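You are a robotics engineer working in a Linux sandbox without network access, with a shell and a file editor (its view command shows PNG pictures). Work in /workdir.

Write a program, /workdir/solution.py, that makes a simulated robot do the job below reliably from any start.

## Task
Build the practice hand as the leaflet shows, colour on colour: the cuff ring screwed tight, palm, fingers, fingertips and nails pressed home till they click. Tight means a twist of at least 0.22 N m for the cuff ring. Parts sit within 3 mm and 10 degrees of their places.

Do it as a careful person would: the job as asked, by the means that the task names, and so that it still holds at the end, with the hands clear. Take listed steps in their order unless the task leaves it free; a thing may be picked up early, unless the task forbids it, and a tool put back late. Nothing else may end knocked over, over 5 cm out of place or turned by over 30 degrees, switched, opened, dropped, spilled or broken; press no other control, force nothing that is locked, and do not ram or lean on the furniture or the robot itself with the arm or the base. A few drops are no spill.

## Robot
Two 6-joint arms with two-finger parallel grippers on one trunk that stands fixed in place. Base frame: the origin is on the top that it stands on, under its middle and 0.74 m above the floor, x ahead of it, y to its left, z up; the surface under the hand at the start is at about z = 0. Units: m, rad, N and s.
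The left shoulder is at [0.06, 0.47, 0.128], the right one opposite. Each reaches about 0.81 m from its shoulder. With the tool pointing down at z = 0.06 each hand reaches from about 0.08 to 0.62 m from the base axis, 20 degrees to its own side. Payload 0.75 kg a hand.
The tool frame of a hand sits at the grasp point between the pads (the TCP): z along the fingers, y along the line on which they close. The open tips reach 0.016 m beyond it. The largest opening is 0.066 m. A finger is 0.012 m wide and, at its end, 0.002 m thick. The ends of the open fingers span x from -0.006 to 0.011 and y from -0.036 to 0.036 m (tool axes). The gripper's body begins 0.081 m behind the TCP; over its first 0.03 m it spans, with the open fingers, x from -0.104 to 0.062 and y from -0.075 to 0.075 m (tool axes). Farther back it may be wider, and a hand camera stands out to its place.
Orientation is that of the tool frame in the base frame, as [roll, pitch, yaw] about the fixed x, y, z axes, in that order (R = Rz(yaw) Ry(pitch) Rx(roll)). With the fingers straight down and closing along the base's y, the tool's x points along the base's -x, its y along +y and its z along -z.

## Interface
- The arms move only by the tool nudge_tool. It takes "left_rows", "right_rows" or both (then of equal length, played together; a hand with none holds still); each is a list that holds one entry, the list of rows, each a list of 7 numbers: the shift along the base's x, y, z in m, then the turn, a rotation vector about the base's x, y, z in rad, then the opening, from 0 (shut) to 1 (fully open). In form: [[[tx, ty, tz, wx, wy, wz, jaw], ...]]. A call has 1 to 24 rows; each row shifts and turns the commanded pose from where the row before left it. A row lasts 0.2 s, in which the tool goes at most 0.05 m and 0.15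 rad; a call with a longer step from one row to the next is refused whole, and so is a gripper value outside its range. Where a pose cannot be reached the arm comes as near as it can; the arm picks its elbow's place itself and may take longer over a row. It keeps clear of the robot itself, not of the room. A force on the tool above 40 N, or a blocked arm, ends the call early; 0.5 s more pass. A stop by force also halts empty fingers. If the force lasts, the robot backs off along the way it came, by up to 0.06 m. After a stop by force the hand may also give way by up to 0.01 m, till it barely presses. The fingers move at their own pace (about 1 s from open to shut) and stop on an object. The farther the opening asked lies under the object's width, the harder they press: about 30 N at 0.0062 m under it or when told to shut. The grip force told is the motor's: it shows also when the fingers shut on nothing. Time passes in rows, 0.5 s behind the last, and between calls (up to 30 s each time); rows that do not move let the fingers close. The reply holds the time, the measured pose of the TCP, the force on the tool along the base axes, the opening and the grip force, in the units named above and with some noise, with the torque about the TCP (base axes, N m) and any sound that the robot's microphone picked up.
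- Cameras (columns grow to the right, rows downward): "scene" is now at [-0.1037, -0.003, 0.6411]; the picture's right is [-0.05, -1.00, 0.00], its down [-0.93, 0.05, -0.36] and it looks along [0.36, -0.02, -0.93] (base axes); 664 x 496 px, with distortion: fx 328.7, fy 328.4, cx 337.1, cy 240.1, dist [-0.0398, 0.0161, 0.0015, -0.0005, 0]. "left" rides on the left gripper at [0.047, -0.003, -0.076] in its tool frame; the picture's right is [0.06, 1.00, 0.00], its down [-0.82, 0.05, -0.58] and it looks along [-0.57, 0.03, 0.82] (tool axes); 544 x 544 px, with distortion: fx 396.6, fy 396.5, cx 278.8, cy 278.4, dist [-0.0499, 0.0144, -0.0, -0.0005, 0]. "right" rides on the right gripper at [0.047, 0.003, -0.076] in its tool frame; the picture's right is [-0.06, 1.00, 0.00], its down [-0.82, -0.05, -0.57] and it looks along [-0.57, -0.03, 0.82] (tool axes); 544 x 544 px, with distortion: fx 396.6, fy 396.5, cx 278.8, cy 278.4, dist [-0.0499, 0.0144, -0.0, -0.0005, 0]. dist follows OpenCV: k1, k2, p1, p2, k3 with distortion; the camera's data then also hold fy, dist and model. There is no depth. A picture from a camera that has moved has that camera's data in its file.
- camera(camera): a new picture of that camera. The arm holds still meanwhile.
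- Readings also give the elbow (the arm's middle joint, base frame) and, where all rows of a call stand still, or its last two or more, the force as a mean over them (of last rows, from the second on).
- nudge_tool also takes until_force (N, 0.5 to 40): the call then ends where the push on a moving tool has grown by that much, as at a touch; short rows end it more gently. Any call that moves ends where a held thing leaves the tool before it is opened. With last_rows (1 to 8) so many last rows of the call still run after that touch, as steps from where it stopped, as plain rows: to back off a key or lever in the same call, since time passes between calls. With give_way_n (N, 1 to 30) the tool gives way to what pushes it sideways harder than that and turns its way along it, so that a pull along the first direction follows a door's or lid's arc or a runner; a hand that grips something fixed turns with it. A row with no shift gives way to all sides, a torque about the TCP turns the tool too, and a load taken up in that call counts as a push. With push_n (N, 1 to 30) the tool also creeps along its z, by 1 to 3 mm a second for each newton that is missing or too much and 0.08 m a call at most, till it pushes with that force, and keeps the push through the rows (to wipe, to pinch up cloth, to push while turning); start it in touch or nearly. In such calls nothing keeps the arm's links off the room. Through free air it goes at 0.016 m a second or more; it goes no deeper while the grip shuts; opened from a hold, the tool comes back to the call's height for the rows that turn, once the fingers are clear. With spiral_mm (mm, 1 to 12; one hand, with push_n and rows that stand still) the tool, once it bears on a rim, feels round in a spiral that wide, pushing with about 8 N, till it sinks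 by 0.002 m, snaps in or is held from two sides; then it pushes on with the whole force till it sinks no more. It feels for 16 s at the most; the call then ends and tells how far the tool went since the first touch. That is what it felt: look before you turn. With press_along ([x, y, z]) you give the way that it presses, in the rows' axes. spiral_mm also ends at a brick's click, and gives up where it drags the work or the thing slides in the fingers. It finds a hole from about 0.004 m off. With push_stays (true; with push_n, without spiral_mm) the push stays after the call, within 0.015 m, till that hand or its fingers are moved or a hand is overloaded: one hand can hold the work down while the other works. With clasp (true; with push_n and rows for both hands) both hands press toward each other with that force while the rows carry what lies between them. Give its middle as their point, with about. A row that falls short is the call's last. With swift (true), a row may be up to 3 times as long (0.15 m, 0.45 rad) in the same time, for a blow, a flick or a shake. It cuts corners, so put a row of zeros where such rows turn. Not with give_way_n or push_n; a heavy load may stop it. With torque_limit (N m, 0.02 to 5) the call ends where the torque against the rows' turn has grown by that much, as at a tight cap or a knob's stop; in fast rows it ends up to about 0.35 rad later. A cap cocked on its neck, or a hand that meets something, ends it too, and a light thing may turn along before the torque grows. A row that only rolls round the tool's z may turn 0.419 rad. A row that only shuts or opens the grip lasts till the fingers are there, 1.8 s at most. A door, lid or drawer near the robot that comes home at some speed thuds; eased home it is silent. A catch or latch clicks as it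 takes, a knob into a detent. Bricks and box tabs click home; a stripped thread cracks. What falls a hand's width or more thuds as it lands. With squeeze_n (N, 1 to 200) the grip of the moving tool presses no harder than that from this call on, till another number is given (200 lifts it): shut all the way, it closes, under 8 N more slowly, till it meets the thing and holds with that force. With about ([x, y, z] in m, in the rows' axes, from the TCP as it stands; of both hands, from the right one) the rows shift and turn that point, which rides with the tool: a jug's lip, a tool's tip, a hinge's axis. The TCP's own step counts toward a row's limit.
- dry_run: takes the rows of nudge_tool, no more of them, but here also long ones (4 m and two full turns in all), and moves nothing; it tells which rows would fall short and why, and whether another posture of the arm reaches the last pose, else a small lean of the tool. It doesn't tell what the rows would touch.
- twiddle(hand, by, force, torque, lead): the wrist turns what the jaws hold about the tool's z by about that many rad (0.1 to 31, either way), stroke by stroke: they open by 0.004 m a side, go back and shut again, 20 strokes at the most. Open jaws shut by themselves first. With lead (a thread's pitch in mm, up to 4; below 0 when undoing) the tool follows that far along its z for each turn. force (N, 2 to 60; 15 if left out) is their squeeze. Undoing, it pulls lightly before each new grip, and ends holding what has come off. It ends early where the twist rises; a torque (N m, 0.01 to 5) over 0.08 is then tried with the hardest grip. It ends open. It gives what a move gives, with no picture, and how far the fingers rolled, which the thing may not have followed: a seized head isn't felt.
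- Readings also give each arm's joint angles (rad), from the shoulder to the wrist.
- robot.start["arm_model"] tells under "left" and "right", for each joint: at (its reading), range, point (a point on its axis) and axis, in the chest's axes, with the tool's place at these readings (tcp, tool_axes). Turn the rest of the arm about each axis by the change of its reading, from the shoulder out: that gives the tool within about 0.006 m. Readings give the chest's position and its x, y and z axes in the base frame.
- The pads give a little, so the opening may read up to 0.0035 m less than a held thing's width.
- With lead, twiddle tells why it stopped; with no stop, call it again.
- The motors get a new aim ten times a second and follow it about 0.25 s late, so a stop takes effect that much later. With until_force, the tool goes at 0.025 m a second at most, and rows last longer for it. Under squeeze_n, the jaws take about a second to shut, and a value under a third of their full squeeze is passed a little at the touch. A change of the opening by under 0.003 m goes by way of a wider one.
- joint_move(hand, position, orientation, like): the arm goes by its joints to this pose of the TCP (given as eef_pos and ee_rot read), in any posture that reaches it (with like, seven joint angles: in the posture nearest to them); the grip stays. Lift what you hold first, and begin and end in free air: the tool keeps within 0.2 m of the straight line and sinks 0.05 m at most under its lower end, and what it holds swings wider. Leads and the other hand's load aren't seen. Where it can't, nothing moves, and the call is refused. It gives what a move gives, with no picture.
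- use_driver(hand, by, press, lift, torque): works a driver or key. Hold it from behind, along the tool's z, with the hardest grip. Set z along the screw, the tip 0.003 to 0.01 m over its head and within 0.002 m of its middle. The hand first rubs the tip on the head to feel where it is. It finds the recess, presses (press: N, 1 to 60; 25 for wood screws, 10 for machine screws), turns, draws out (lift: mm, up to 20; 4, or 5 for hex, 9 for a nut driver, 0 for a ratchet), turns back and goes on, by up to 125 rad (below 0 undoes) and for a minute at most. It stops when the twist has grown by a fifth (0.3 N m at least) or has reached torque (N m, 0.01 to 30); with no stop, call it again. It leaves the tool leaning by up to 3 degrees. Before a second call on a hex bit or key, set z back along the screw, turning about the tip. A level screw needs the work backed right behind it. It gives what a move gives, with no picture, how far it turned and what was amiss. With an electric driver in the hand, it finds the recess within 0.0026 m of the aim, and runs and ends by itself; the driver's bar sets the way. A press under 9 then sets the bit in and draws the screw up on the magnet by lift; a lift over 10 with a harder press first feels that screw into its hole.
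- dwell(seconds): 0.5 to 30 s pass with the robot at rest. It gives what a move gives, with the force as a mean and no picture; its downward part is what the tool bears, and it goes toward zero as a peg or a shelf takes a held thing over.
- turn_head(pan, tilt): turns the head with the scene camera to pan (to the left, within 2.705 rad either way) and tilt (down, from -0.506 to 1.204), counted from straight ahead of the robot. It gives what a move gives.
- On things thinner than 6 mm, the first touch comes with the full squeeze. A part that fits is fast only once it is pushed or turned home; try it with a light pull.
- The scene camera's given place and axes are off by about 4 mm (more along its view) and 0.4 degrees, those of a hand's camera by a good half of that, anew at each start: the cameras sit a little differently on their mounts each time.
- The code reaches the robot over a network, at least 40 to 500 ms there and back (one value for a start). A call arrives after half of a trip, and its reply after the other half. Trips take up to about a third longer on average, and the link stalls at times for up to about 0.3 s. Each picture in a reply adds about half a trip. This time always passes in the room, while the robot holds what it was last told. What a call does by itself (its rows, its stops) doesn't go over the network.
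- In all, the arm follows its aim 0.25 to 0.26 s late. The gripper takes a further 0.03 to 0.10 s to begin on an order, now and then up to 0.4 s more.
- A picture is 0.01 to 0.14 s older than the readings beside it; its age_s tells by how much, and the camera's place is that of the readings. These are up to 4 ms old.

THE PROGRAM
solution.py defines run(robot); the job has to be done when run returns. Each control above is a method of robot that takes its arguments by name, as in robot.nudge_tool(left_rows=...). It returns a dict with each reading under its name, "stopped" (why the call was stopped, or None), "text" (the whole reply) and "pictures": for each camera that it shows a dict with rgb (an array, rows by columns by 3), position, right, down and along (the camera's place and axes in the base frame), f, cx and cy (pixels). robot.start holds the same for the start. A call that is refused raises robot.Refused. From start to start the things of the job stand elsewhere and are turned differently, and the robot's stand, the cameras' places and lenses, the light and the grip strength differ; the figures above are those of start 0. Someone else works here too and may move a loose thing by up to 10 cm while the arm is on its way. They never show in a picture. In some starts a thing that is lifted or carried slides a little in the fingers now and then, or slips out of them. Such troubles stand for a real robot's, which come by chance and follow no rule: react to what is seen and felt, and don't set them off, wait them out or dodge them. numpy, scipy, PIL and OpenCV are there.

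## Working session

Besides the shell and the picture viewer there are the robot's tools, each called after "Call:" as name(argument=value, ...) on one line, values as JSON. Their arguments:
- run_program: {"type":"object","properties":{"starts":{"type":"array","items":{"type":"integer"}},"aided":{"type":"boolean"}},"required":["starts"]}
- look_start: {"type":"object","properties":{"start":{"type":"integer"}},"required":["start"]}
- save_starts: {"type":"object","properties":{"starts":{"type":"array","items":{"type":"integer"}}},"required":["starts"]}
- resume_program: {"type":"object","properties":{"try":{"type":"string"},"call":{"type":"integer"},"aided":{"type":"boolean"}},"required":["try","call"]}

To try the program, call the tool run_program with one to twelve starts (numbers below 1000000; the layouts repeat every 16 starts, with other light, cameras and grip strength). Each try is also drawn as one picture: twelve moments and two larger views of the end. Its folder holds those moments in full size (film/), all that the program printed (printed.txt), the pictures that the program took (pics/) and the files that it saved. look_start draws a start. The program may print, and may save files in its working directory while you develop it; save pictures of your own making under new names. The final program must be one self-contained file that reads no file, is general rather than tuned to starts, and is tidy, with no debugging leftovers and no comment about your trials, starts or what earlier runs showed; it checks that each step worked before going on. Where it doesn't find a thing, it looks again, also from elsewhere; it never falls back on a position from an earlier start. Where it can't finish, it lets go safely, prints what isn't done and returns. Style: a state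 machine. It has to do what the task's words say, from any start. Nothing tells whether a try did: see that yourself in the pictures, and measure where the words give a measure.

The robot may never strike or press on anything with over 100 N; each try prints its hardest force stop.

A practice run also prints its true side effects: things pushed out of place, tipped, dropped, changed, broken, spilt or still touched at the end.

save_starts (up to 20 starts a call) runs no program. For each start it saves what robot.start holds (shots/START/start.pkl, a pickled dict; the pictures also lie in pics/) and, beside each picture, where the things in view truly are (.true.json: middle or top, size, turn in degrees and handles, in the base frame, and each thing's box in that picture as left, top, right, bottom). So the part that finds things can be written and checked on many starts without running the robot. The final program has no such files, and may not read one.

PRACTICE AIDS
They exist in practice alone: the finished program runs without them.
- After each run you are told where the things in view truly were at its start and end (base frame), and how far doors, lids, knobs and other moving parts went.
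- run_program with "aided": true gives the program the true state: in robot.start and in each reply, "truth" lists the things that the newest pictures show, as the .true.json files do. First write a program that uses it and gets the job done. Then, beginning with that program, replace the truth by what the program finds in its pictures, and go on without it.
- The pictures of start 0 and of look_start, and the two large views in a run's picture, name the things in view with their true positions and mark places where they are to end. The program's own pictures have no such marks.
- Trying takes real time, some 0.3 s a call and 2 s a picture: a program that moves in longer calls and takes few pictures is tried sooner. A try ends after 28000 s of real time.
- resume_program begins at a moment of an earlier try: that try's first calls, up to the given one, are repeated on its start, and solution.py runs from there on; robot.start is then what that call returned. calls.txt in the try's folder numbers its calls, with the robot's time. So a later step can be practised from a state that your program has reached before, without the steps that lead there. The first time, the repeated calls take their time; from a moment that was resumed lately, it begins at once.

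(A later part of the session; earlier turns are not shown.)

```bash
cd /workdir; cat src/e_world.py src/g_plan.py
```

```text
# ---------------------------------------------------------------- what is where

# Spreads of a pose: three of its place, three of its turn.
STANDING = np.array([0.006, 0.006, 0.0002, 0.15 * DEG, 0.15 * DEG, 4 * DEG])
LYING = np.array([0.006, 0.006, 0.0012, 5 * DEG, 5 * DEG, 5 * DEG])
SEATED = np.array([0.0002, 0.0002, 0.0002, 0.3 * DEG, 0.3 * DEG, 1.5 * DEG])
CAMERA_ERROR = np.array([0.0001] * 3 + [0.05 * DEG] * 3)
GOOD_MATCH = 0.5
STEPS = [["wrist"], ["ring"], ["palm"]] + [[f"{colour} {kind}" for colour in COLOURS] for kind in ("finger", "tip", "nail")]
PARTS = [name for step in STEPS for name in step]
CLICKING = PARTS[2:]


@lru_cache(None)
def shape_of(name, covered=()):
    colour, _, kind = name.rpartition(" ")
    if kind == "leaflet":
        return leaflet_shape()
    if kind == "board":
        return board_shape(colour == "nail")
    if colour:
        return dict(finger=finger_shape, tip=tip_shape, nail=nail_shape)[kind](colour, covered)
    return dict(base=base_shape, wrist=wrist_shape, ring=ring_shape, palm=palm_shape)[kind](covered)


def seat_of(name):
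    """The part that this one goes on, and its pose there."""
    colour, _, kind = name.rpartition(" ")
    if kind == "wrist":
        return "base", pose([0, 0, DIM["base"][3] * MM])
    if kind == "ring":
        return "base", pose([0, 0, 0.019])
    if kind == "palm":
        return "wrist", pose(np.array([-0.65, 0, DIM["wrist"][8] + 0.25]) * MM)
    if kind == "finger":
        x, z, _ = DIM[colour + " stub"]
        return "palm", pose(np.array([x, 0, z + 0.2]) * MM)
    if kind == "tip":
        x, z = DIM[colour + " finger"][2:]
        return colour + " finger", pose(np.array([x, 0, z]) * MM)
    _, _, z, _, _, y = DIM[colour + " tip"]
    return colour + " tip", pose(np.array([0, -y, z]) * MM)


def slot_of(k):
    """The pose of a nail in one of the board's slots."""
    pitch, row, top = DIM["nail board"]
    return pose(np.array([(k - 2) * pitch, row, top]) * MM)


class Thing(Body):
    def __init__(self, name, T=None, on=None):
        super().__init__(shape_of(name), T, on)
        self.name = name
        self.colour, _, self.kind = name.rpartition(" ")

    @staticmethod
    def sway():
        return np.eye(6)

    @property
    def least_match(self):
        """Nails show few sharp edges, and the jaws shade what they hold."""
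        return 0.42 if self.kind == "nail" or isinstance(self.on, Arm) else 0.6 if self.kind == "base" else GOOD_MATCH


class Head:
    """The scene camera. T is its true pose, as far as the things found with the hands' cameras tell."""

    def __init__(self, robot):
        self.robot, self.T = robot, camera_pose(robot.start["pictures"]["scene"])

    @property
    def place(self):
        return self.T

    def picture(self):
        return View(self.robot.camera(camera="scene")["pictures"]["scene"], self, np.eye(4))


class World:
    """The things found so far, and posts (strangers) where something stands that is not known yet."""

    def __init__(self, robot):
        self.robot, self.belief, self.ears, self.things, self.strangers = robot, Belief(), Ears(), {}, []
        self.arms, self.head = [Arm(robot, side, self.belief, self.ears) for side in ("left", "right")], Head(robot)
        self.table = self.base_home = None

    def __getitem__(self, name):
        return self.things[name]

    def put(self, name, T, spread, on=None):
        thing = self.things.setdefault(name, Thing(name))
        thing.T, thing.on = T, on
        self.belief.reset(thing, spread)
        self.dress()
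        return thing

    def forget(self, thing):
        for other in self.riders(thing):
            del self.things[other.name]
            self.belief.drop(other)
        self.dress()

    def riders(self, thing):
        """The thing and all that is on it."""
        return [other for other in self.things.values() if thing in other.chain()]

    def dress(self):
        """Leaves out of each shape the pegs and tabs that are hidden in another thing."""
        for thing in self.things.values():
            hidden = [other.name for other in self.things.values() if other.on is thing]
            thing.shape = shape_of(thing.name, tuple(hidden + ["tab"] * (thing.kind == "nail" and isinstance(thing.on, Thing))))

    def is_seated(self, name):
        return name in self.things and getattr(self[name].on, "name", None) == seat_of(name)[0]

    @property
    def clicks_owed(self):
        """How many of the parts that have been put on are not clicked home, by what was heard."""
        return sum(map(self.is_seated, CLICKING)) - self.ears.clicks + self.ears.pops

    def find_jaws(self, arm):
        """Measures where the camera sits between the jaws."""
        view = arm.picture()
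        fit(view, [arm.jaws], [arm, arm.jaws], covariance([1e-6] * 6 + [0.002] * 3 + [0.004] * 3), (14, 10, 6, 4, 3, 2))
        if arm.jaws.match > 0.3:
            arm.eye = inv(arm.jaws.T) @ arm.eye
        arm.jaws.T, arm.jaws.mute = np.eye(4), True

    def in_sight(self, view, farthest=0.45):
        seen = []
        for thing in self.things.values():
            x = carry(inv(view.T), thing.middle)
            radius = norm(thing.shape.high - thing.shape.low) / 2
            if np.abs(x[:2]).max() < radius + 0.72 * x[2] + 0.02 and norm(x) < farthest + radius:
                seen.append(thing)
        return seen

    def backdrop(self, view, leave_out=()):
        """What the view shows, as bodies that only hide others."""
        bodies = [thing for thing in self.in_sight(view) if thing not in leave_out] + [view.carrier.jaws]
        for body in bodies:
            body.mute = True
        return bodies

    def look(self, view, subjects=(), alone=False):
        """Learns from a hand's picture, or alone from the subjects and what is joined to them.
        False, with nothing learnt, if a subject does not show as it should."""
        arm, bodies, roots = view.carrier, self.backdrop(view), [subject.chain()[-1] for subject in subjects]
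        things = [thing for thing in bodies[:-1] if not alone or thing.chain()[-1] in roots]
        if any(subject not in things for subject in subjects):
            return False
        loose = [arm] + [t for t in self.things.values() if any(t in thing.chain() for thing in things)]
        G = self.belief.map(loose)
        prior = G @ self.belief.P @ G.T + covariance(np.r_[CAMERA_ERROR, np.full(len(G) - 6, 1e-5)])
        starts = [thing.T for thing in loose]
        for subject in subjects:
            subject.mute = False
        left = line_up(view, bodies, loose, prior, subjects)
        reach = min(2.5 * max((blur(view, loose, left, subject) for subject in subjects), default=0), 24)
        if reach > 9:
            _, left = fit(view, bodies, loose, prior, (reach, 0.7 * reach, 0.5 * reach), starts)
        for thing in things:
            in_other_hand = isinstance(thing.chain()[-1], Arm) and thing.chain()[-1] is not arm
            thing.mute = thing not in subjects and (
                thing.kind == "leaflet" or in_other_hand or blur(view, loose, left, thing) > 7)
        fit(view, bodies, loose, prior, (8, 5, 3), starts)
        for thing in things:
            thing.mute = thing not in subjects and thing.match < GOOD_MATCH
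        step, posterior = fit(view, bodies, loose, prior, (2.5, 2), starts)
        for thing, T in zip(loose, starts):
            thing.T = T
        if any(subject.match < subject.least_match or subject.seen < 8 for subject in subjects):
            return False
        self.belief.learn(G, prior, step, posterior)
        return True

    def doubt(self, thing, other):
        """The things that carry these two, their covariance, and how the one's origin moves against the other."""
        loose = list(dict.fromkeys(thing.chain() + other.chain()))
        G = self.belief.map(loose)
        moved = np.array([[(t in thing.chain()) - (t in other.chain())] for t in loose])
        return G, G @ self.belief.P @ G.T + 1e-12 * np.eye(len(G)), sway_of(loose, thing.place[None, :3, 3], moved)[0]

    def touch(self, thing, other, error, spread):
        """Learns from a touch that the thing is lower against the other than thought, by so much."""
        G, prior, J = self.doubt(thing, other)
        gain = prior @ J[2] / (J[2] @ prior @ J[2] + spread ** 2)
        self.belief.learn(G, prior, -gain * error, prior - np.outer(gain, J[2] @ prior))


def pixel_sway(view, loose, thing, point):
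    """How a point of the thing moves in the picture as the loose things do."""
    uv = view.project(np.r_[[point], point + 1e-4 * np.eye(3)])
    moved = np.array([[(other in thing.chain()) - (k == 0)] for k, other in enumerate(loose)])
    return (uv[1:] - uv[0]).T / 1e-4 @ sway_of(loose, point[None], moved)[0, :3]


def widest(J, prior):
    return np.sqrt(np.linalg.eigvalsh(J @ prior @ J.T)[-1])


def blur(view, loose, prior, thing):
    """By how many pixels the ends of the thing may be off."""
    ends = carry(thing.place, thing.shape.middle + np.outer((-0.4, 0.4), thing.shape.high - thing.shape.low))
    return max(widest(pixel_sway(view, loose, thing, end), prior) for end in ends)


def line_up(view, bodies, loose, prior, subjects):
    """A first, coarse step: each subject that may be far off is slid onto its colours. Gives the doubt left."""
    starts, step = [thing.T for thing in loose], np.zeros(len(prior))
    for subject in subjects:
        J = pixel_sway(view, loose, subject, subject.middle)
        if widest(J, prior) > 3.5:
            shift, score = slide(view, bodies, [subject], int(min(3 * widest(J, prior) + 4, 90)))
            if score > 0.35:
                gain = prior @ J.T @ np.linalg.inv(J @ prior @ J.T + 2.0 ** 2 * np.eye(2))
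                step, prior = step + gain @ shift, prior - gain @ J @ prior
                for k, thing in enumerate(loose):
                    thing.T = nudged(starts[k], step[6 * k:6 * k + 6])
    return prior
# ---------------------------------------------------------------- choosing holds, order and places

ENTRY = dict(wrist=0.012, ring=0.056, palm=0.013, finger=0.009, tip=0.009, nail=0.0064)  # length of the way in
HOVER = 0.011           # the height over the way in from which a part is aimed
PAD_MIDDLE = 0.0024
BEARINGS = np.arange(36) * 10 * DEG
RELAY = 4.0             # the cost of setting a part down and taking it anew
ROLL_HEIGHT = dict(base=0.0315, ring=0.0385)     # of the grasp point while the hand turns these

Hold = namedtuple("Hold", "pose width gape")
Move = namedtuple("Move", "cost arm hold on goal final")     # the goal is given on that thing, or on the table


def kind_of(name):
    return name.rpartition(" ")[2]


def earlier_than(name):
    return PARTS[:PARTS.index(next(step for step in STEPS if name in step)[0])]


def leaning(bearing, lean):
    """The tool pointing down, then leant toward the bearing; the camera is below it for a lean above 0."""
    return rot_z(bearing) @ rot_y(-lean) @ DOWN


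def hold_at(point, turn, depth):
    return pose(np.asarray(point) - turn @ (PAD_MIDDLE, 0, depth), turn)


def back_off(T, distance):
    """Away from the work: half up, half back along the fingers."""
    way = UP - T[..., :3, 2]
    return shifted(T, distance * way / norm(way)[..., None])


def grips_of(name):
    """Rows of: grip point, width, depth in the jaws (all mm), bearings allowed, and {lean: cost}.
    The steep holds are for parts that lie; the square ones only for dragging those into the open."""
    kind, flat, edge, round_ = kind_of(name), (0, 18), (9, 27), range(36)
    upright = {-15: 1.2, 0: 0.4, 12: 0.05, 24: 0, 35: 0.3, 45: 0.9}
    steep, square = {-68: 2.0, -60: 2.2, 50: 2.0, 55: 1.8, 60: 1.8, 66: 2.2}, {-90: 3.0, 78: 3.0, 90: 3.0, 105: 3.3}
    if kind == "wrist":
        return [((0, 0, 27), 33, 6, flat, {0: 0.1, 12: 0, 24: 0.2, 35: 0.6, **steep, **square}),
                ((0, 0, 27), 40, 6, (7, 8, 9, 10, 11, 25, 26, 27, 28, 29), {12: 2.5, **steep, **square})]
    if kind == "ring":
        return [((0, 0, 9), 57.6, 9.5, round_, {0: 0, 15: 1, 30: 1.5})]
    if kind == "palm":
        return [((2, 0, 78), 24, 6, flat, {-15: 0.8, 0: 0, 12: 0.05, 24: 0.3, 35: 0.8}),
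                ((-9, -2, 103), 56.4, 11, edge, {**steep, 74: 2.4}),
                ((0.5, 0, 4), 43, 11, edge, {90: 3.0, 105: 3.0})]
    size = DIM[name]
    if kind == "finger":
        return [((0, 0, 18), 2 * size[0], 8, round_, upright),
                ((0.9 * size[2], 0, size[3] - 7), 2 * size[1], 11, round_, {**steep, **square})]
    if kind == "tip":
        return [((0, 0, 17), 2 * size[1], 8, round_, upright),
                ((0, 0, size[2] - 4), 2 * size[1], 11, round_, {**steep, **square})]
    return [((0, 1.5 - size[1], 26.5), 3, 8, flat,
             {-34: 2.4, -24: 1.6, -12: 0.8, 0: 0.3, 8: 0.1, 16: 0, 24: 0, 32: 0.4, 40: 1.2}),
            ((0, -1.8, 9), size[0], 14, edge, {55: 3.0, 62: 3.0, 70: 3.3, **square})]


class Holds:
    """The ways to hold a part: the tool's poses in the part's frame."""

    def __init__(self, name):
        rows = [(point, width, depth, bearings, lean, cost)
                for point, width, depth, bearings, leans in grips_of(name) for lean, cost in leans.items()]
        self.all_round = np.array([hold_at(np.array(point) * MM, leaning(BEARINGS, lean * DEG), depth * MM)
                                   for point, _, depth, _, lean, _ in rows])
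        self.row, self.bearing = np.array([(r, b) for r, row in enumerate(rows) for b in row[3]]).T
        self.poses = self.all_round[self.row, self.bearing]
        self.row_width = np.array([row[1] for row in rows]) * MM
        self.width = self.row_width[self.row]
        self.lean, self.cost = np.array([row[4:] for row in rows], float)[self.row].T
        if kind_of(name) == "finger":       # jaws that close along a finger's bend tilt it
            self.cost = self.cost + 0.6 * np.abs(DIM[name][2] * np.sin(BEARINGS[self.bearing]))
        self.poor_view = np.select([np.abs(self.lean) > 75, self.lean >= 50, self.lean < -50], [np.inf, 4, 1.5], 0)

    def __getitem__(self, k):
        return Hold(self.poses[k], self.width[k], gape(self.width[k]))


holds_of = lru_cache(None)(Holds)


def gape(width):
    return np.minimum(width + 0.015, OPENING)


def loosened(width):
    return np.minimum(width + 0.008, OPENING)


def way_to_take(T):
    return [T, back_off(T, 0.025), back_off(T, 0.055), shifted(T, 0.03 * UP)]


def way_to_seat(T, kind):
    above = shifted(T, (ENTRY[kind] + HOVER) * UP)
    return [T, above, back_off(above, 0.02), back_off(T, 0.035)]


@lru_cache(None)
def goal_of(name):
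    """A part's place in the base's frame."""
    if name == "base":
        return np.eye(4)
    parent, T = seat_of(name)
    return goal_of(parent) @ T


@lru_cache(None)
def crowding(name, other):
    """The room that each hold on a part leaves to another part of the hand, on the way to its seat."""
    holds = holds_of(name)
    if other == seat_of(name)[0] and kind_of(name) == "nail":
        return np.where(np.abs(holds.lean) < 50, PLENTY, -1)
    blocks = Obstacles(blocks_of(shape_of(other), goal_of(other)))
    return np.min([blocks.hand_room(T, [holds.width, loosened(holds.width)])
                   for T in way_to_seat(goal_of(name) @ holds.poses, kind_of(name))[::3]], 0)


def over_axis(arm, point, roll=0.0):
    """The tool pointing down with the last joint's axis through this point."""
    turn = leaning(heading(point - arm.shoulder) - roll, 0)
    return pose(point + turn @ (arm.flange[:3, 3] * (1, 1, 0)), turn)


class Planner:
    """Costs are arrays over arms and holds; an infinite one rules a way out."""

    def __init__(self, world):
        self.world, self.failures = world, []

    def space(self, arm, names):
        return Space(self.world, arm, [thing for thing in self.world.things.values() if thing.name in names])

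    def grudge(self, name, arm):
        """What speaks against each hold on the part, because one like it has failed."""
        poses = holds_of(name).poses
        return sum(2.5 * np.exp(-((poses - move.hold.pose)[:, :3, :3] ** 2).sum((1, 2)) / 0.3)
                   for failed, move in self.failures if failed == name and move.arm is arm)

    def taking(self, thing, gone=()):
        holds, costs = holds_of(thing.name), []
        T = thing.place @ holds.poses
        downward = T[:, 2, 2] < -np.cos(50 * DEG) if tilt_of(thing.place) > 1 else np.ones(len(T), bool)
        for arm in self.world.arms:
            cost, width = np.full(len(T), np.inf), holds.width[downward]
            cost[downward] = self.space(arm, [thing.name, *gone]).strain(way_to_take(T[downward]), [width, gape(width)])
            costs.append(cost + holds.cost + self.grudge(thing.name, arm))
        return np.array(costs)

    @staticmethod
    def reaching(name, base, spaces, wanted):
        """The cost of bringing a part to its seat, with the wanted holds."""
        holds = holds_of(name)
        wanted = wanted & np.isfinite(holds.poor_view)
        costs, width = np.full((2, len(wanted)), np.inf), holds.width[wanted]
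        way = way_to_seat(base @ goal_of(name) @ holds.poses[wanted], kind_of(name))
        for cost, space in zip(costs, spaces):
            cost[wanted] = space.strain(way, [width, loosened(width)]) if wanted.any() else np.inf
        return costs + holds.poor_view

    @staticmethod
    def any_spin(name, costs):
        """The ring may go on turned any way: for each hold, the cheapest one that differs only by a spin."""
        holds, best = holds_of(name), np.indices(costs.shape)[1]
        for row in np.unique(holds.row) if name == "ring" else ():
            alike = np.flatnonzero(holds.row == row)
            best[:, alike] = alike[costs[:, alike].argmin(1), None]
        return np.take_along_axis(costs, best, 1), best

    def seating(self, thing):
        parent = seat_of(thing.name)[0]
        spaces = [self.space(arm, [thing.name] + [parent] * (thing.kind == "nail")) for arm in self.world.arms]
        return self.reaching(thing.name, self.world["base"].place, spaces, crowding(thing.name, parent) > TIGHTEST)

    def rolling(self, name, base):
        """The arm that can turn the base or the ring farthest at one go, and the ends of its stroke."""
        strokes = [(arm, self.space(arm, ["base", "wrist", "ring"]).free_roll(
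            over_axis(arm, base[:3, 3] * (1, 1, 0) + ROLL_HEIGHT[name] * UP))) for arm in self.world.arms]
        return max(((arm, ends) for arm, ends in strokes if ends is not None), default=None,
                   key=lambda stroke: np.ptp(stroke[1][:, 5]) + min(leeway(stroke[1].mean(0)), 0.3) - 0.3 * is_parked(stroke[0]))

    def stances(self, thing):
        """Places to stand a part, and the turns that it may have at each."""
        if thing.kind != "nail":
            return self.free_spots(thing, norm(thing.shape.points[:, :2]).max()), np.ones(36, bool)
        nails = [t.place[:3, 3] for t in self.world.things.values() if t.kind == "nail" and t is not thing]
        slots = [self.world["nail board"].place @ slot_of(k) for k in range(5)]
        return [T for T in slots if all(norm(nail - T[:3, 3]) > 0.03 for nail in nails)], np.arange(36) % 18 == 0

    def free_spots(self, thing, radius):
        world = self.world
        others = [t for t in world.things.values() if t is not thing]
        grid = np.array([(x, y, 0.012) for x in np.arange(0.05, 0.46, 0.015) for y in np.arange(-0.36, 0.37, 0.015)])
        grid = grid[[cv2.pointPolygonTest(world.table, (x, y), True) > 0.01 for x, y, _ in grid]]
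        blocks = furniture(world)[1:] + world.strangers + [b for t in others for b in blocks_of(t.shape, t.place)]
        room = Obstacles(blocks).room(grid[:, None], radius, 0.05)
        spots, merit = [], np.where(room > 0.012, room - 0.03 * np.abs(grid[:, 1]), -1)
        while merit.max() > -1 and len(spots) < 20:
            spots.append(grid[merit.argmax()] * (1, 1, 0))
            merit[norm(grid - spots[-1]) < 0.06] = -1
        return [pose(spot) for spot in spots]

    def standing(self, thing, spots, turns):
        """The cost of holding the part at each stance, over arms, holds, spots and turns."""
        holds = holds_of(thing.name)
        around = (holds.bearing[:, None] + np.arange(36)) % 36
        wanted = np.zeros(holds.all_round.shape[:2], bool)
        usable = np.isfinite(holds.poor_view)
        wanted[holds.row[usable, None], around[usable][:, turns]] = True
        T = np.array(spots)[:, None] @ holds.all_round[wanted]
        width = holds.row_width[np.nonzero(wanted)[0]]
        costs = np.full((2, len(spots)) + wanted.shape, np.inf)
        for cost, arm in zip(costs, self.world.arms):
            space = self.space(arm, [thing.name] + ["nail board"] * (thing.kind == "nail"))
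            cost[:, wanted] = space.strain(way_to_take(T)[::2], [gape(width)])
        return np.where(turns, costs[:, :, holds.row[:, None], around], np.inf).transpose(0, 2, 1, 3)

    def holding(self, thing, move):
        """In place of the cost of taking a part: the hold that it is in, which costs nothing."""
        costs = np.full((2, len(holds_of(thing.name).poses)), np.inf)
        unlike = ((holds_of(thing.name).poses - inv(thing.T))[:, :3] * (1, 1, 1, 10)) ** 2
        costs[self.world.arms.index(move.arm), unlike.sum((1, 2)).argmin()] = 0
        return costs

    def dragging(self, thing, taking, onward):
        """A lying part that no hand can stand up where it is, is first laid down somewhere better."""
        world, holds, middle = self.world, holds_of(thing.name), thing.shape.middle
        spots = self.free_spots(thing, norm(thing.shape.high - middle))[:8]
        if not spots:
            return Move(np.inf, *[None] * 5)
        turns = rot_z(BEARINGS[::3]) @ thing.place[:3, :3]
        lows = (thing.shape.points @ turns[0, 2]).min()
        lies = np.concatenate([pose(spot[:3, 3] - turns @ middle * (1, 1, 0) - lows * UP, turns) for spot in spots])
        downward = np.flatnonzero((thing.place @ holds.poses)[:, 2, 2] < -np.cos(50 * DEG))
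        costs = np.full((2, len(lies), len(holds.poses)), np.inf)
        for cost, arm in zip(costs, world.arms):
            cost[:, downward] = self.space(arm, [thing.name]).strain(
                way_to_take(lies[:, None] @ holds.poses[downward])[::2], [gape(holds.width[downward])])
        costs = RELAY + taking[:, None] + costs + (costs + (holds.cost + onward)[:, None]).min((0, 2))[:, None]
        a, lie, k = np.unravel_index(costs.argmin(), costs.shape)
        return Move(costs.min(), world.arms[a], holds[k], None, lies[lie], False)

    def move(self, thing, taking, direct=True):
        """The next thing to do with a part: which arm holds it how, and whether it must be set down first."""
        world, holds = self.world, holds_of(thing.name)
        seating, alike = self.any_spin(thing.name, self.seating(thing))
        onward, relay = seating, np.full(seating.shape + (1, 1), np.inf)
        if not direct or (taking + seating).min() > RELAY + taking.min() + seating.min():
            spots, turns = self.stances(thing)
            standing = self.standing(thing, spots, turns) if spots else relay
            for _ in range(2):
                relay = RELAY + standing + np.minimum((standing + (holds.cost + onward)[..., None, None]).min((0, 1)), 100)
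                onward = np.minimum(seating, relay.min((2, 3)))
        if not direct:
            onward, seating = relay.min((2, 3)), seating + np.inf
        a, k = np.unravel_index((taking + onward).argmin(), taking.shape)
        cost, arm = taking[a, k] + onward[a, k], world.arms[a]
        if cost > 25 and tilt_of(thing.place) > 1:
            drag = self.dragging(thing, taking, onward)
            if drag.cost < cost:
                return drag
        if onward[a, k] == seating[a, k]:
            parent, T = seat_of(thing.name)
            return Move(cost, arm, holds[k], world[parent], T @ holds.poses[alike[a, k]] @ inv(holds.poses[k]), True)
        spot, turn = np.unravel_index(relay[a, k].argmin(), relay.shape[2:])
        T = spots[spot] @ pose(turn=rot_z(BEARINGS[turn]))
        on = world["nail board"] if thing.kind == "nail" else None
        return Move(cost, arm, holds[k], on, T if on is None else inv(on.place) @ T, False)

    def pressing(self, thing):
        """The move that takes hold of a part where it is seated."""
        holds, costs = holds_of(thing.name), self.seating(thing)
        a, k = np.unravel_index((costs + holds.cost).argmin(), costs.shape)
        return Move(costs[a, k], self.world.arms[a], holds[k], thing.on, seat_of(thing.name)[1], True)

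    def fetching(self, name):
        """The cost of getting a part into each hold, with a rough price for going by way of the table."""
        if name not in self.world.things:
            return np.tile(holds_of(name).cost, (2, 1))
        taking = self.taking(self.world[name], earlier_than(name))
        detour = np.minimum(taking.min(1), 8) + RELAY + 1
        detour = detour[:, None] + 30 * np.isinf(taking).all(1)[:, None] if kind_of(name) == "nail" else detour.min()
        return np.minimum(taking, detour + holds_of(name).cost)

    def order(self, names, base, fetching):
        """The cost and the order of one step's parts, found by taking the hand apart again."""
        step = next(step for step in STEPS if names[0] in step)
        there = ["base"] + earlier_than(names[0]) + [name for name in step if name not in names]
        spaces = [self.space(arm, PARTS + ["base"]) for arm in self.world.arms]
        rooms = {name: np.min([crowding(name, other) for other in there], 0) for name in names}
        ways = {name: fetching[name] + self.any_spin(name, self.reaching(name, base, spaces, rooms[name] > TIGHTEST))[0]
                for name in names}

        def cost(name, before):
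            room = np.min([rooms[name]] + [crowding(name, other) for other in before if other != name], 0)
            return min((ways[name] + pinch(room)).min(), 100)

        left, order, total = list(names), [], 0.0
        while left:
            last = min(left, key=lambda name: cost(name, left) - cost(name, []))
            total += cost(last, left)
            left.remove(last)
            order.insert(0, last)
        return total, order

    def place_for_base(self):
        """Where the base should stand, and how it should be turned, for all that is to come."""
        world = self.world
        now = world["base"].place
        fetching = {name: self.fetching(name) for name in PARTS}
        blocks = furniture(world)[1:] + world.strangers + [
            b for t in world.things.values() if t.name != "base" for b in blocks_of(t.shape, t.place)]
        spots = world.base_home + np.array([far * level(a) for far in (0.02, 0.036) for a in np.arange(8) * 45 * DEG])
        room = Obstacles(blocks).room(np.linspace(now[:3, 3], spots, 4, axis=1)[:, 1:] + 0.008 * UP, DIM["base"][0] * MM)
        spots = [now[:3, 3]] + list(spots[room > 0.01])

        @lru_cache(None)
        def cost(spot, turn):
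            base = pose(spots[spot], rot_z(turn * DEG) @ now[:3, :3])
            stroke = self.rolling("ring", base)
            effort = 5 * (spot > 0) + 0.7 * (turn != 0) + abs(wrap(turn * DEG)) / 4
            return (effort + (100 if stroke is None else 6 / np.ptp(stroke[1][:, 5]))
                    + sum(self.order(step, base, fetching)[0] for step in STEPS))

        best = []
        for turn in sorted(range(0, 360, 20), key=lambda turn: cost(0, turn))[:2]:
            spot = min(range(len(spots)), key=lambda spot: cost(spot, turn))
            best += [(cost(spot, (turn + more) % 360), spot, turn + more) for more in (-20, -10, 0, 10, 20)]
        _, spot, turn = min(best)
        return pose(spots[spot], rot_z(turn * DEG) @ now[:3, :3])
```

```bash
cd /workdir; cat src/a_geo.py src/c_see.py
```

```text
import re
from collections import Counter, namedtuple
from enum import Enum
from functools import lru_cache

import cv2
import numpy as np
from scipy.sparse.csgraph import dijkstra
from scipy.spatial import ConvexHull
from scipy.spatial.transform import Rotation

MM = 0.001
DEG = np.pi / 180
UP = np.array([0.0, 0.0, 1.0])


# ---------------------------------------------------------------- geometry

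def rot(vector):
    return cv2.Rodrigues(np.asarray(vector, float))[0]


def rotvec(matrix):
    return Rotation.from_matrix(matrix).as_rotvec()


def rot_about(axis, angle):
    i, j = (axis + 1) % 3, (axis + 2) % 3
    R = np.zeros(np.shape(angle) + (3, 3))
    R[..., axis, axis] = 1
    R[..., i, i] = R[..., j, j] = np.cos(angle)
    R[..., j, i], R[..., i, j] = np.sin(angle), -np.sin(angle)
    return R


def rot_x(angle):
    return rot_about(0, angle)


def rot_y(angle):
    return rot_about(1, angle)


def rot_z(angle):
    return rot_about(2, angle)


def pose(position=(0, 0, 0), turn=np.eye(3)):
    """One pose, or many."""
    T = np.zeros(np.broadcast_shapes(np.shape(position)[:-1], turn.shape[:-2]) + (4, 4))
    T[..., :3, :3], T[..., :3, 3], T[..., 3, 3] = turn, position, 1
    return T


def inv(T):
    return pose(-T[:3, :3].T @ T[:3, 3], T[:3, :3].T)


def carry(T, points):
    points = np.asarray(points, float)
    return points @ np.swapaxes(T[..., :3, :3], -1, -2) + (T[:3, 3] if T.ndim == 2 else T[..., None, :3, 3])


def shifted(T, by):
    return pose(T[..., :3, 3] + by, T[..., :3, :3])


def nudged(T, step):
    """T shifted by step[:3] and turned by step[3:] about its own origin."""
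    return pose(T[:3, 3] + step[:3], rot(step[3:]) @ T[:3, :3])


def gap(A, B):
    """The step that takes B to A."""
    return np.r_[A[:3, 3] - B[:3, 3], rotvec(A[:3, :3] @ B[:3, :3].T)]


def norm(v):
    return np.linalg.norm(v, axis=-1)


def wrap(a):
    return (a + np.pi) % (2 * np.pi) - np.pi


def heading(v):
    return np.arctan2(v[1], v[0])


def level(a):
    return np.array([np.cos(a), np.sin(a), 0.0])


def tilt_of(T):
    return np.arccos(np.clip(T[2, 2], -1, 1))
# ---------------------------------------------------------------- pictures

# For each stuff: hue (degrees in the log-colour plane), its tolerance, least and most
# colourfulness, least and most brightness against the table.
LOOKS = np.array([
    (0, 999, -9, 9, -9, 9),          # any
    (-38, 19, 0.16, 1.15, 0.1, 9),   # skin
    (0, 999, -9, 0.2, 0.33, 9),      # white
    (0, 999, -9, 0.28, -9, 0.6),     # dark
    (0, 999, -9, 0.22, -9, 9),       # metal
    (0, 999, -9, 9, -9, 0.55),       # hole
    (3, 22, 0.36, 9, -9, 9),         # red
    (-78, 18, 0.46, 9, 0.1, 9),      # yellow
    (-150, 38, 0.2, 9, -9, 9),       # green
    (122, 38, 0.24, 9, -9, 9),       # blue
    (54, 28, 0.26, 9, -9, 9),        # purple
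    (-76, 18, 0.3, 9, -9, 9),        # gold
    (0, 999, -9, 0.28, -9, 0.4),     # jaw
], np.float32)
GAMMA = 2.0
SHAPE_ERROR = np.array([0.00012] * 3 + [0.3 * DEG] * 3 + [1, 1])


def ramp(x, width):
    return np.clip(0.5 + x / width, 0, 1)


def camera_pose(picture):
    axes = np.column_stack([picture[k] for k in ("right", "down", "along")])
    return pose(picture["position"], Rotation.from_matrix(axes).as_matrix())


class View:
    """One picture, white-balanced. Its camera has the pose eye on a carrier."""

    def __init__(self, picture, carrier, eye):
        self.carrier, self.eye = carrier, eye
        self.f = np.array([picture["f"], picture.get("fy", picture["f"])])
        self.centre = np.array([picture["cx"], picture["cy"]])
        self.dist = np.array(picture.get("dist", np.zeros(5)), float)
        rgb = np.asarray(picture["rgb"], np.float32)[..., :3]
        self.size = np.array(rgb.shape[1::-1])
        sample = rgb[::4, ::4].reshape(-1, 3) + 1
        pale = sample[(sample.max(1) < 1.22 * sample.min(1)) & (sample.max(1) < 252)]
        bright = pale[pale.sum(1) >= 0.8 * np.percentile(pale.sum(1), 92)] if len(pale) > 200 else sample
        self.white = np.median(bright, axis=0)
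        self.rgb = cv2.GaussianBlur(rgb * (200 / self.white).astype(np.float32), (0, 0), 0.6)
        self.masks = {}

    @property
    def T(self):
        return self.carrier.T @ self.eye

    def pixels(self, points):
        """Where points in the camera's frame show."""
        x, y = (points[:, :2] / np.maximum(points[:, 2:], 0.01)).T
        k1, k2, p1, p2 = self.dist[:4]
        r = np.minimum(x * x + y * y, 2.0)
        k = 1 + k1 * r + k2 * r * r
        return self.centre + self.f * np.c_[x * k + 2 * p1 * x * y + p2 * (r + 2 * x * x),
                                            y * k + 2 * p2 * x * y + p1 * (r + 2 * y * y)]

    def project(self, points):
        return self.pixels(carry(inv(self.T), np.atleast_2d(points)))

    def rays(self, pixels):
        K = np.array([[self.f[0], 0, self.centre[0]], [0, self.f[1], self.centre[1]], [0, 0, 1]])
        xy = cv2.undistortPoints(np.array(pixels, float).reshape(-1, 1, 2), K, self.dist)[:, 0]
        rays = np.c_[xy, np.ones(len(xy))] @ self.T[:3, :3].T
        return rays / norm(rays)[:, None]

    def on_plane(self, pixels, z):
        rays = self.rays(pixels)
        return self.T[:3, 3] + rays * ((z - self.T[2, 3]) / np.minimum(rays[:, 2:], -0.02))

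    def mask(self, stuff):
        if stuff not in self.masks:
            if "traits" not in self.masks:
                self.masks["traits"] = traits(self.rgb)
            self.masks[stuff] = likeness(self.masks["traits"], LOOKS[stuff])
        return self.masks[stuff]


def traits(rgb):
    logs = np.log(np.maximum(rgb, 0) + 8)
    a, b = logs[..., 0] - logs[..., 1], logs[..., 2] - logs[..., 1]
    return np.degrees(np.arctan2(b, a)), np.hypot(a, b), rgb.mean(-1) / 200


def likeness(seen, look):
    hue, strength, light = seen
    off = np.abs((hue - look[0] + 180) % 360 - 180)
    return (ramp(look[1] - off, 10) * ramp(strength - look[2], 0.12) * ramp(look[3] - strength, 0.15)
            * ramp(light - look[4], 0.12) * ramp(look[5] - light, 0.2))


class Body:
    """A shape at a pose: in the base frame, or in the frame of what it is on (a body or a hand)."""

    def __init__(self, shape, T, on=None):
        self.shape, self.T, self.on = shape, T, on
        self.mute = False
        self.match = self.seen = 0.0

    @property
    def place(self):
        return self.T if self.on is None else self.on.place @ self.T

    @property
    def middle(self):
        return carry(self.place, self.shape.middle)

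    def chain(self):
        return [self] + ([] if self.on is None else self.on.chain())

    def shift(self, step):
        self.T = nudged(self.T, step)


class Drawing:
    """The bodies as the view should show them, painted far to near."""

    def __init__(self, view, bodies):
        clouds, rows, count = [], [], 0
        for b, body in enumerate(bodies):
            s, T = body.shape, inv(view.T) @ body.place
            eye = inv(T)[:3, 3]
            cloud = carry(T, s.points)
            facing = ((eye - s.points[s.start]) * s.normal).sum(1) >= 0
            shown = facing & (np.minimum.reduceat(cloud[:, 2], s.start) > 0.012)
            far = np.abs(s.height - eye[2]) - s.ahead - (s.stuff == JAW)
            rows.append(np.c_[far, s.start + count, s.end + count, s.stuff, s.surface_of + 1000 * b,
                              s.trust * (not body.mute), np.full(len(far), b)][shown])
            clouds.append(cloud)
            count += len(cloud)
        self.cloud = np.concatenate(clouds)
        self.first = np.cumsum([0] + [len(c) for c in clouds])
        self.uv = np.clip(view.pixels(self.cloud), -1500, 2000).astype(np.float32)
        rows = np.concatenate(rows)
        rows = np.r_[[[9, 0, 0, ANY, -1, 0, -1]], rows[np.argsort(-rows[:, 0], kind="stable")]]
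        self.stuff, self.surface, self.body = rows[:, [3, 4, 6]].T.astype(int)
        self.trust = rows[:, 5]
        self.ranks = np.zeros(view.size[::-1], np.uint16)
        self.hulls = []
        fixed = np.round(self.uv * 16).astype(np.int32)
        for rank, (start, end) in enumerate(rows[1:, 1:3].astype(int).tolist(), 1):
            hull = cv2.convexHull(self.uv[start:end], returnPoints=False)[:, 0] + start
            cv2.fillConvexPoly(self.ranks, fixed[hull], rank, 8, 4)
            if self.trust[rank] > 0 and len(hull) > 2:
                self.hulls.append((rank, hull))

    def rank_at(self, uv):
        u, v = np.round(uv).astype(int).T
        return self.ranks[np.clip(v, 0, self.ranks.shape[0] - 1), np.clip(u, 0, self.ranks.shape[1] - 1)]

    def edges(self, pitch=3.0):
        """Points along the visible edges, with their outward normals and the stuff on both sides."""
        if not self.hulls:
            return None
        a = np.concatenate([h for _, h in self.hulls])
        sizes = np.array([len(h) for _, h in self.hulls])
        following = np.arange(1, len(a) + 1)
        following[np.cumsum(sizes) - 1] -= sizes
        b, rank = a[following], np.repeat([r for r, _ in self.hulls], sizes)
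        along = (self.uv[b] - self.uv[a]).astype(float)
        length = norm(along) + 1e-9
        reach = np.cumsum(length)
        at = np.arange(pitch / 2, reach[-1], pitch)
        k = np.searchsorted(reach, at)
        t = (1 - (reach[k] - at) / length[k])[:, None]
        a, b, rank = a[k], b[k], rank[k]
        uv = self.uv[a] + t * along[k]
        normal = along[k][:, ::-1] * (1, -1) / length[k][:, None]
        inner, outer = self.rank_at(uv - 1.2 * normal), self.rank_at(uv + 1.6 * normal)
        keep = ((self.surface[inner] == self.surface[rank]) & (outer < rank)
                & (self.surface[outer] != self.surface[rank])
                & (self.stuff[self.rank_at(uv + 5 * normal)] != JAW)
                & (uv > 6).all(1) & (uv < np.array(self.ranks.shape[::-1]) - 7).all(1))
        a, b, t, rank, outer = a[keep], b[keep], t[keep], rank[keep], outer[keep]
        return dict(uv=uv[keep], normal=normal[keep], point=self.cloud[a] * (1 - t) + self.cloud[b] * t,
                    inside=self.stuff[rank], outside=self.stuff[outer], trust=self.trust[rank],
                    body=self.body[rank], corners=(a, b, t))


def find_edges(view, edges, reach):
    """How far along its normal each edge point truly shows (pixels), and how sure that is."""
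    steps = np.arange(-reach - 3, reach + 3.1, 0.5, dtype=np.float32)
    line = edges["uv"][:, None] + steps[None, :, None] * edges["normal"][:, None]
    side = edges["normal"][:, None, ::-1] * (1, -1)
    colours = sum(cv2.remap(view.rgb, (line + k * side).astype(np.float32), None, cv2.INTER_LINEAR,
                            borderMode=cv2.BORDER_REPLICATE) for k in (-1, 0, 1)) / 3
    n = len(steps)
    light = (np.maximum(colours, 0) / 200) ** GAMMA
    slope = norm(light[:, 7:n - 3] - light[:, 3:n - 7])
    contrast = norm(colours[:, 7:n - 3] - colours[:, 3:n - 7])[:, 1:-1]
    seen = traits(colours)
    inner = likeness(seen, LOOKS[edges["inside"]].T[..., None])
    outer = likeness(seen, LOOKS[edges["outside"]].T[..., None])
    unknown = ((edges["outside"] == ANY) & np.isin(edges["inside"], (SKIN, DARK, GOLD)))[:, None]
    outer = np.where(unknown, 1 - 0.7 * inner, outer)
    mid, before, after = slope[:, 1:-1], slope[:, :-2], slope[:, 2:]
    fits = (0.08 + 0.92 * np.maximum(inner[:, 2:n - 10], inner[:, :n - 12])) \
        * (0.08 + 0.92 * np.maximum(outer[:, 10:n - 2], outer[:, 12:]))
    score = (mid >= before) * (mid > after) * contrast ** 2 / (contrast ** 2 + 18 ** 2) * fits
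    best = np.argmax(score * np.exp(-0.7 * (steps[6:-6] / reach) ** 2), axis=1)
    row = np.arange(len(best))
    mid, before, after = mid[row, best], before[row, best], after[row, best]
    offset = steps[6:-6][best] + 0.25 * np.clip((after - before) / (2 * mid - before - after + 1e-6), -1, 1)
    return offset, score[row, best]


def pixel_gradient(view, edges):
    """Pixels along each edge's normal for a metre that its point moves in the camera's frame."""
    X = edges["point"]
    xy = X[:, :2] / X[:, 2:]
    n = edges["normal"] * view.f / X[:, 2:] * (1 + 2 * view.dist[0] * (xy ** 2).sum(1, keepdims=True))
    return np.c_[n, -(n * xy).sum(1)]


def sway_of(loose, points, moved):
    """How frames at the points shift and turn as the loose things do; moved says which thing carries which."""
    J = np.zeros((len(points), 6, 6 * len(loose)))
    for k, thing in enumerate(loose):
        place, part = thing.place, J[..., 6 * k:6 * k + 6]
        axes = place[:3, :3] @ thing.T[:3, :3].T
        part[:, :3, :3] = part[:, 3:, 3:] = axes
        part[:, :3, 3:] = np.cross(axes.T, points[:, None] - place[:3, 3]).transpose(0, 2, 1)
        part *= moved[k][:, None, None]
    return J


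def fit(view, bodies, loose, prior, reaches, starts=None):
    """Moves the loose things till the bodies' edges lie on the picture's. The first of them carries
    the camera; prior is their joint covariance. Gives the whole step and the new covariance.
    Each body may show a little stouter or more askew than drawn: that says nothing of its pose."""
    starts = starts or [thing.T for thing in loose]
    shown, size = [k for k, body in enumerate(bodies) if not body.mute], 6 * len(loose)
    moves = np.array([[thing in bodies[k].chain() for k in shown] for thing in loose], float)
    moves[0] -= 1
    H = H0 = np.eye(size + 8 * len(shown))
    H0[:size, :size] = np.linalg.inv(prior)
    for body in bodies:
        body.match = body.seen = 0.0
    for reach in reaches:
        edges = Drawing(view, bodies).edges()
        if edges is None or len(edges["uv"]) < 8:
            break
        offset, score = find_edges(view, edges, reach)
        g, owner = pixel_gradient(view, edges) @ view.T[:3, :3].T, np.searchsorted(shown, edges["body"])
        middles, skin = np.array([bodies[k].middle for k in shown]), edges["inside"] == SKIN
        stout = (edges["outside"] != edges["inside"]) * np.hypot(0.25, np.where(skin, 0.15, 0.04) * MM * norm(g))
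        J = np.zeros((len(g), len(shown), 8))
        J[np.arange(len(g)), owner] = np.c_[g, np.cross(carry(view.T, edges["point"]) - middles[owner], g),
                                            stout * skin, stout * ~skin]
        J = J.reshape(len(g), -1)
        M = np.c_[np.pad(sway_of(loose, middles, moves), ((0, 0), (0, 2), (0, 0))).reshape(-1, size),
                  np.diag(np.tile(SHAPE_ERROR, len(shown)))]
        pull = H0[:, :size] @ np.concatenate([gap(T0, thing.T) for T0, thing in zip(starts, loose)])
        left = offset
        for width in np.array([0.8, 0.5, 0.3, 0.3]) * reach:
            w = score * edges["trust"] / (1 + (left / width) ** 2) ** 2
            H = H0 + M.T @ (J.T @ (J * w[:, None])) @ M
            step = np.linalg.solve(H, pull + M.T @ (J.T @ (w * offset)))
            left = offset - J @ (M @ step)
        for k, thing in enumerate(loose):
            thing.T = nudged(thing.T, step[6 * k:6 * k + 6])
        good = np.minimum(score / 0.4, 1) * np.exp(-0.5 * (left / 0.8) ** 2)
        plain = edges["trust"] * np.where(edges["inside"] == edges["outside"], 0.25, 1)
        for k in shown:
            rows = edges["body"] == k
            bodies[k].seen = plain[rows].sum()
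            bodies[k].match = (good * plain)[rows].sum() / (bodies[k].seen + 1e-6)
    return np.concatenate([gap(thing.T, T0) for T0, thing in zip(starts, loose)]), np.linalg.inv(H)[:size, :size]


def slide(view, bodies, moving, reach):
    """The shift in the picture, up to reach pixels, that best lays the moving bodies' colours on it."""
    drawing = Drawing(view, bodies)
    stuff = drawing.stuff[drawing.ranks]
    shown = np.array([not b.mute and b in moving for b in bodies] + [False])[drawing.body][drawing.ranks]
    if shown.sum() < 20:
        return np.zeros(2), 0.0
    x, y, w, h = cv2.boundingRect(cv2.dilate(shown.astype(np.uint8), np.ones((13, 13), np.uint8)))
    stuff, shown = stuff[y:y + h, x:x + w], shown[y:y + h, x:x + w]
    total, full = 0.0, 1e-6
    for kind in np.unique(stuff[shown]):
        if kind in (ANY, METAL, HOLE) or kind == WHITE and SKIN in stuff[shown]:
            continue
        inside = ((stuff == kind) & shown).astype(np.uint8)
        around = cv2.dilate(inside, np.ones((11, 11), np.uint8)) * (stuff != kind) * (stuff != JAW)
        core = cv2.erode(inside, np.ones((15, 15), np.uint8))
        weight = 3.0 if RED <= kind <= PURPLE else 1.0 if kind != DARK else 0.5
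        pattern = weight * (inside - 0.8 * core - 0.6 * around).astype(np.float32)
        seen = cv2.copyMakeBorder(view.mask(kind), reach, reach, reach, reach, cv2.BORDER_REPLICATE)
        total = total + cv2.matchTemplate(seen[y:y + h + 2 * reach, x:x + w + 2 * reach], pattern, cv2.TM_CCORR)
        full += pattern[pattern > 0].sum()
    if np.isscalar(total):
        return np.zeros(2), 0.0
    steps = np.arange(-reach, reach + 1) / reach
    score = total / full - 0.12 * (steps[:, None] ** 2 + steps ** 2)
    v, u = np.unravel_index(np.argmax(score), score.shape)
    return np.array([u - reach, v - reach], float), total[v, u] / full
```

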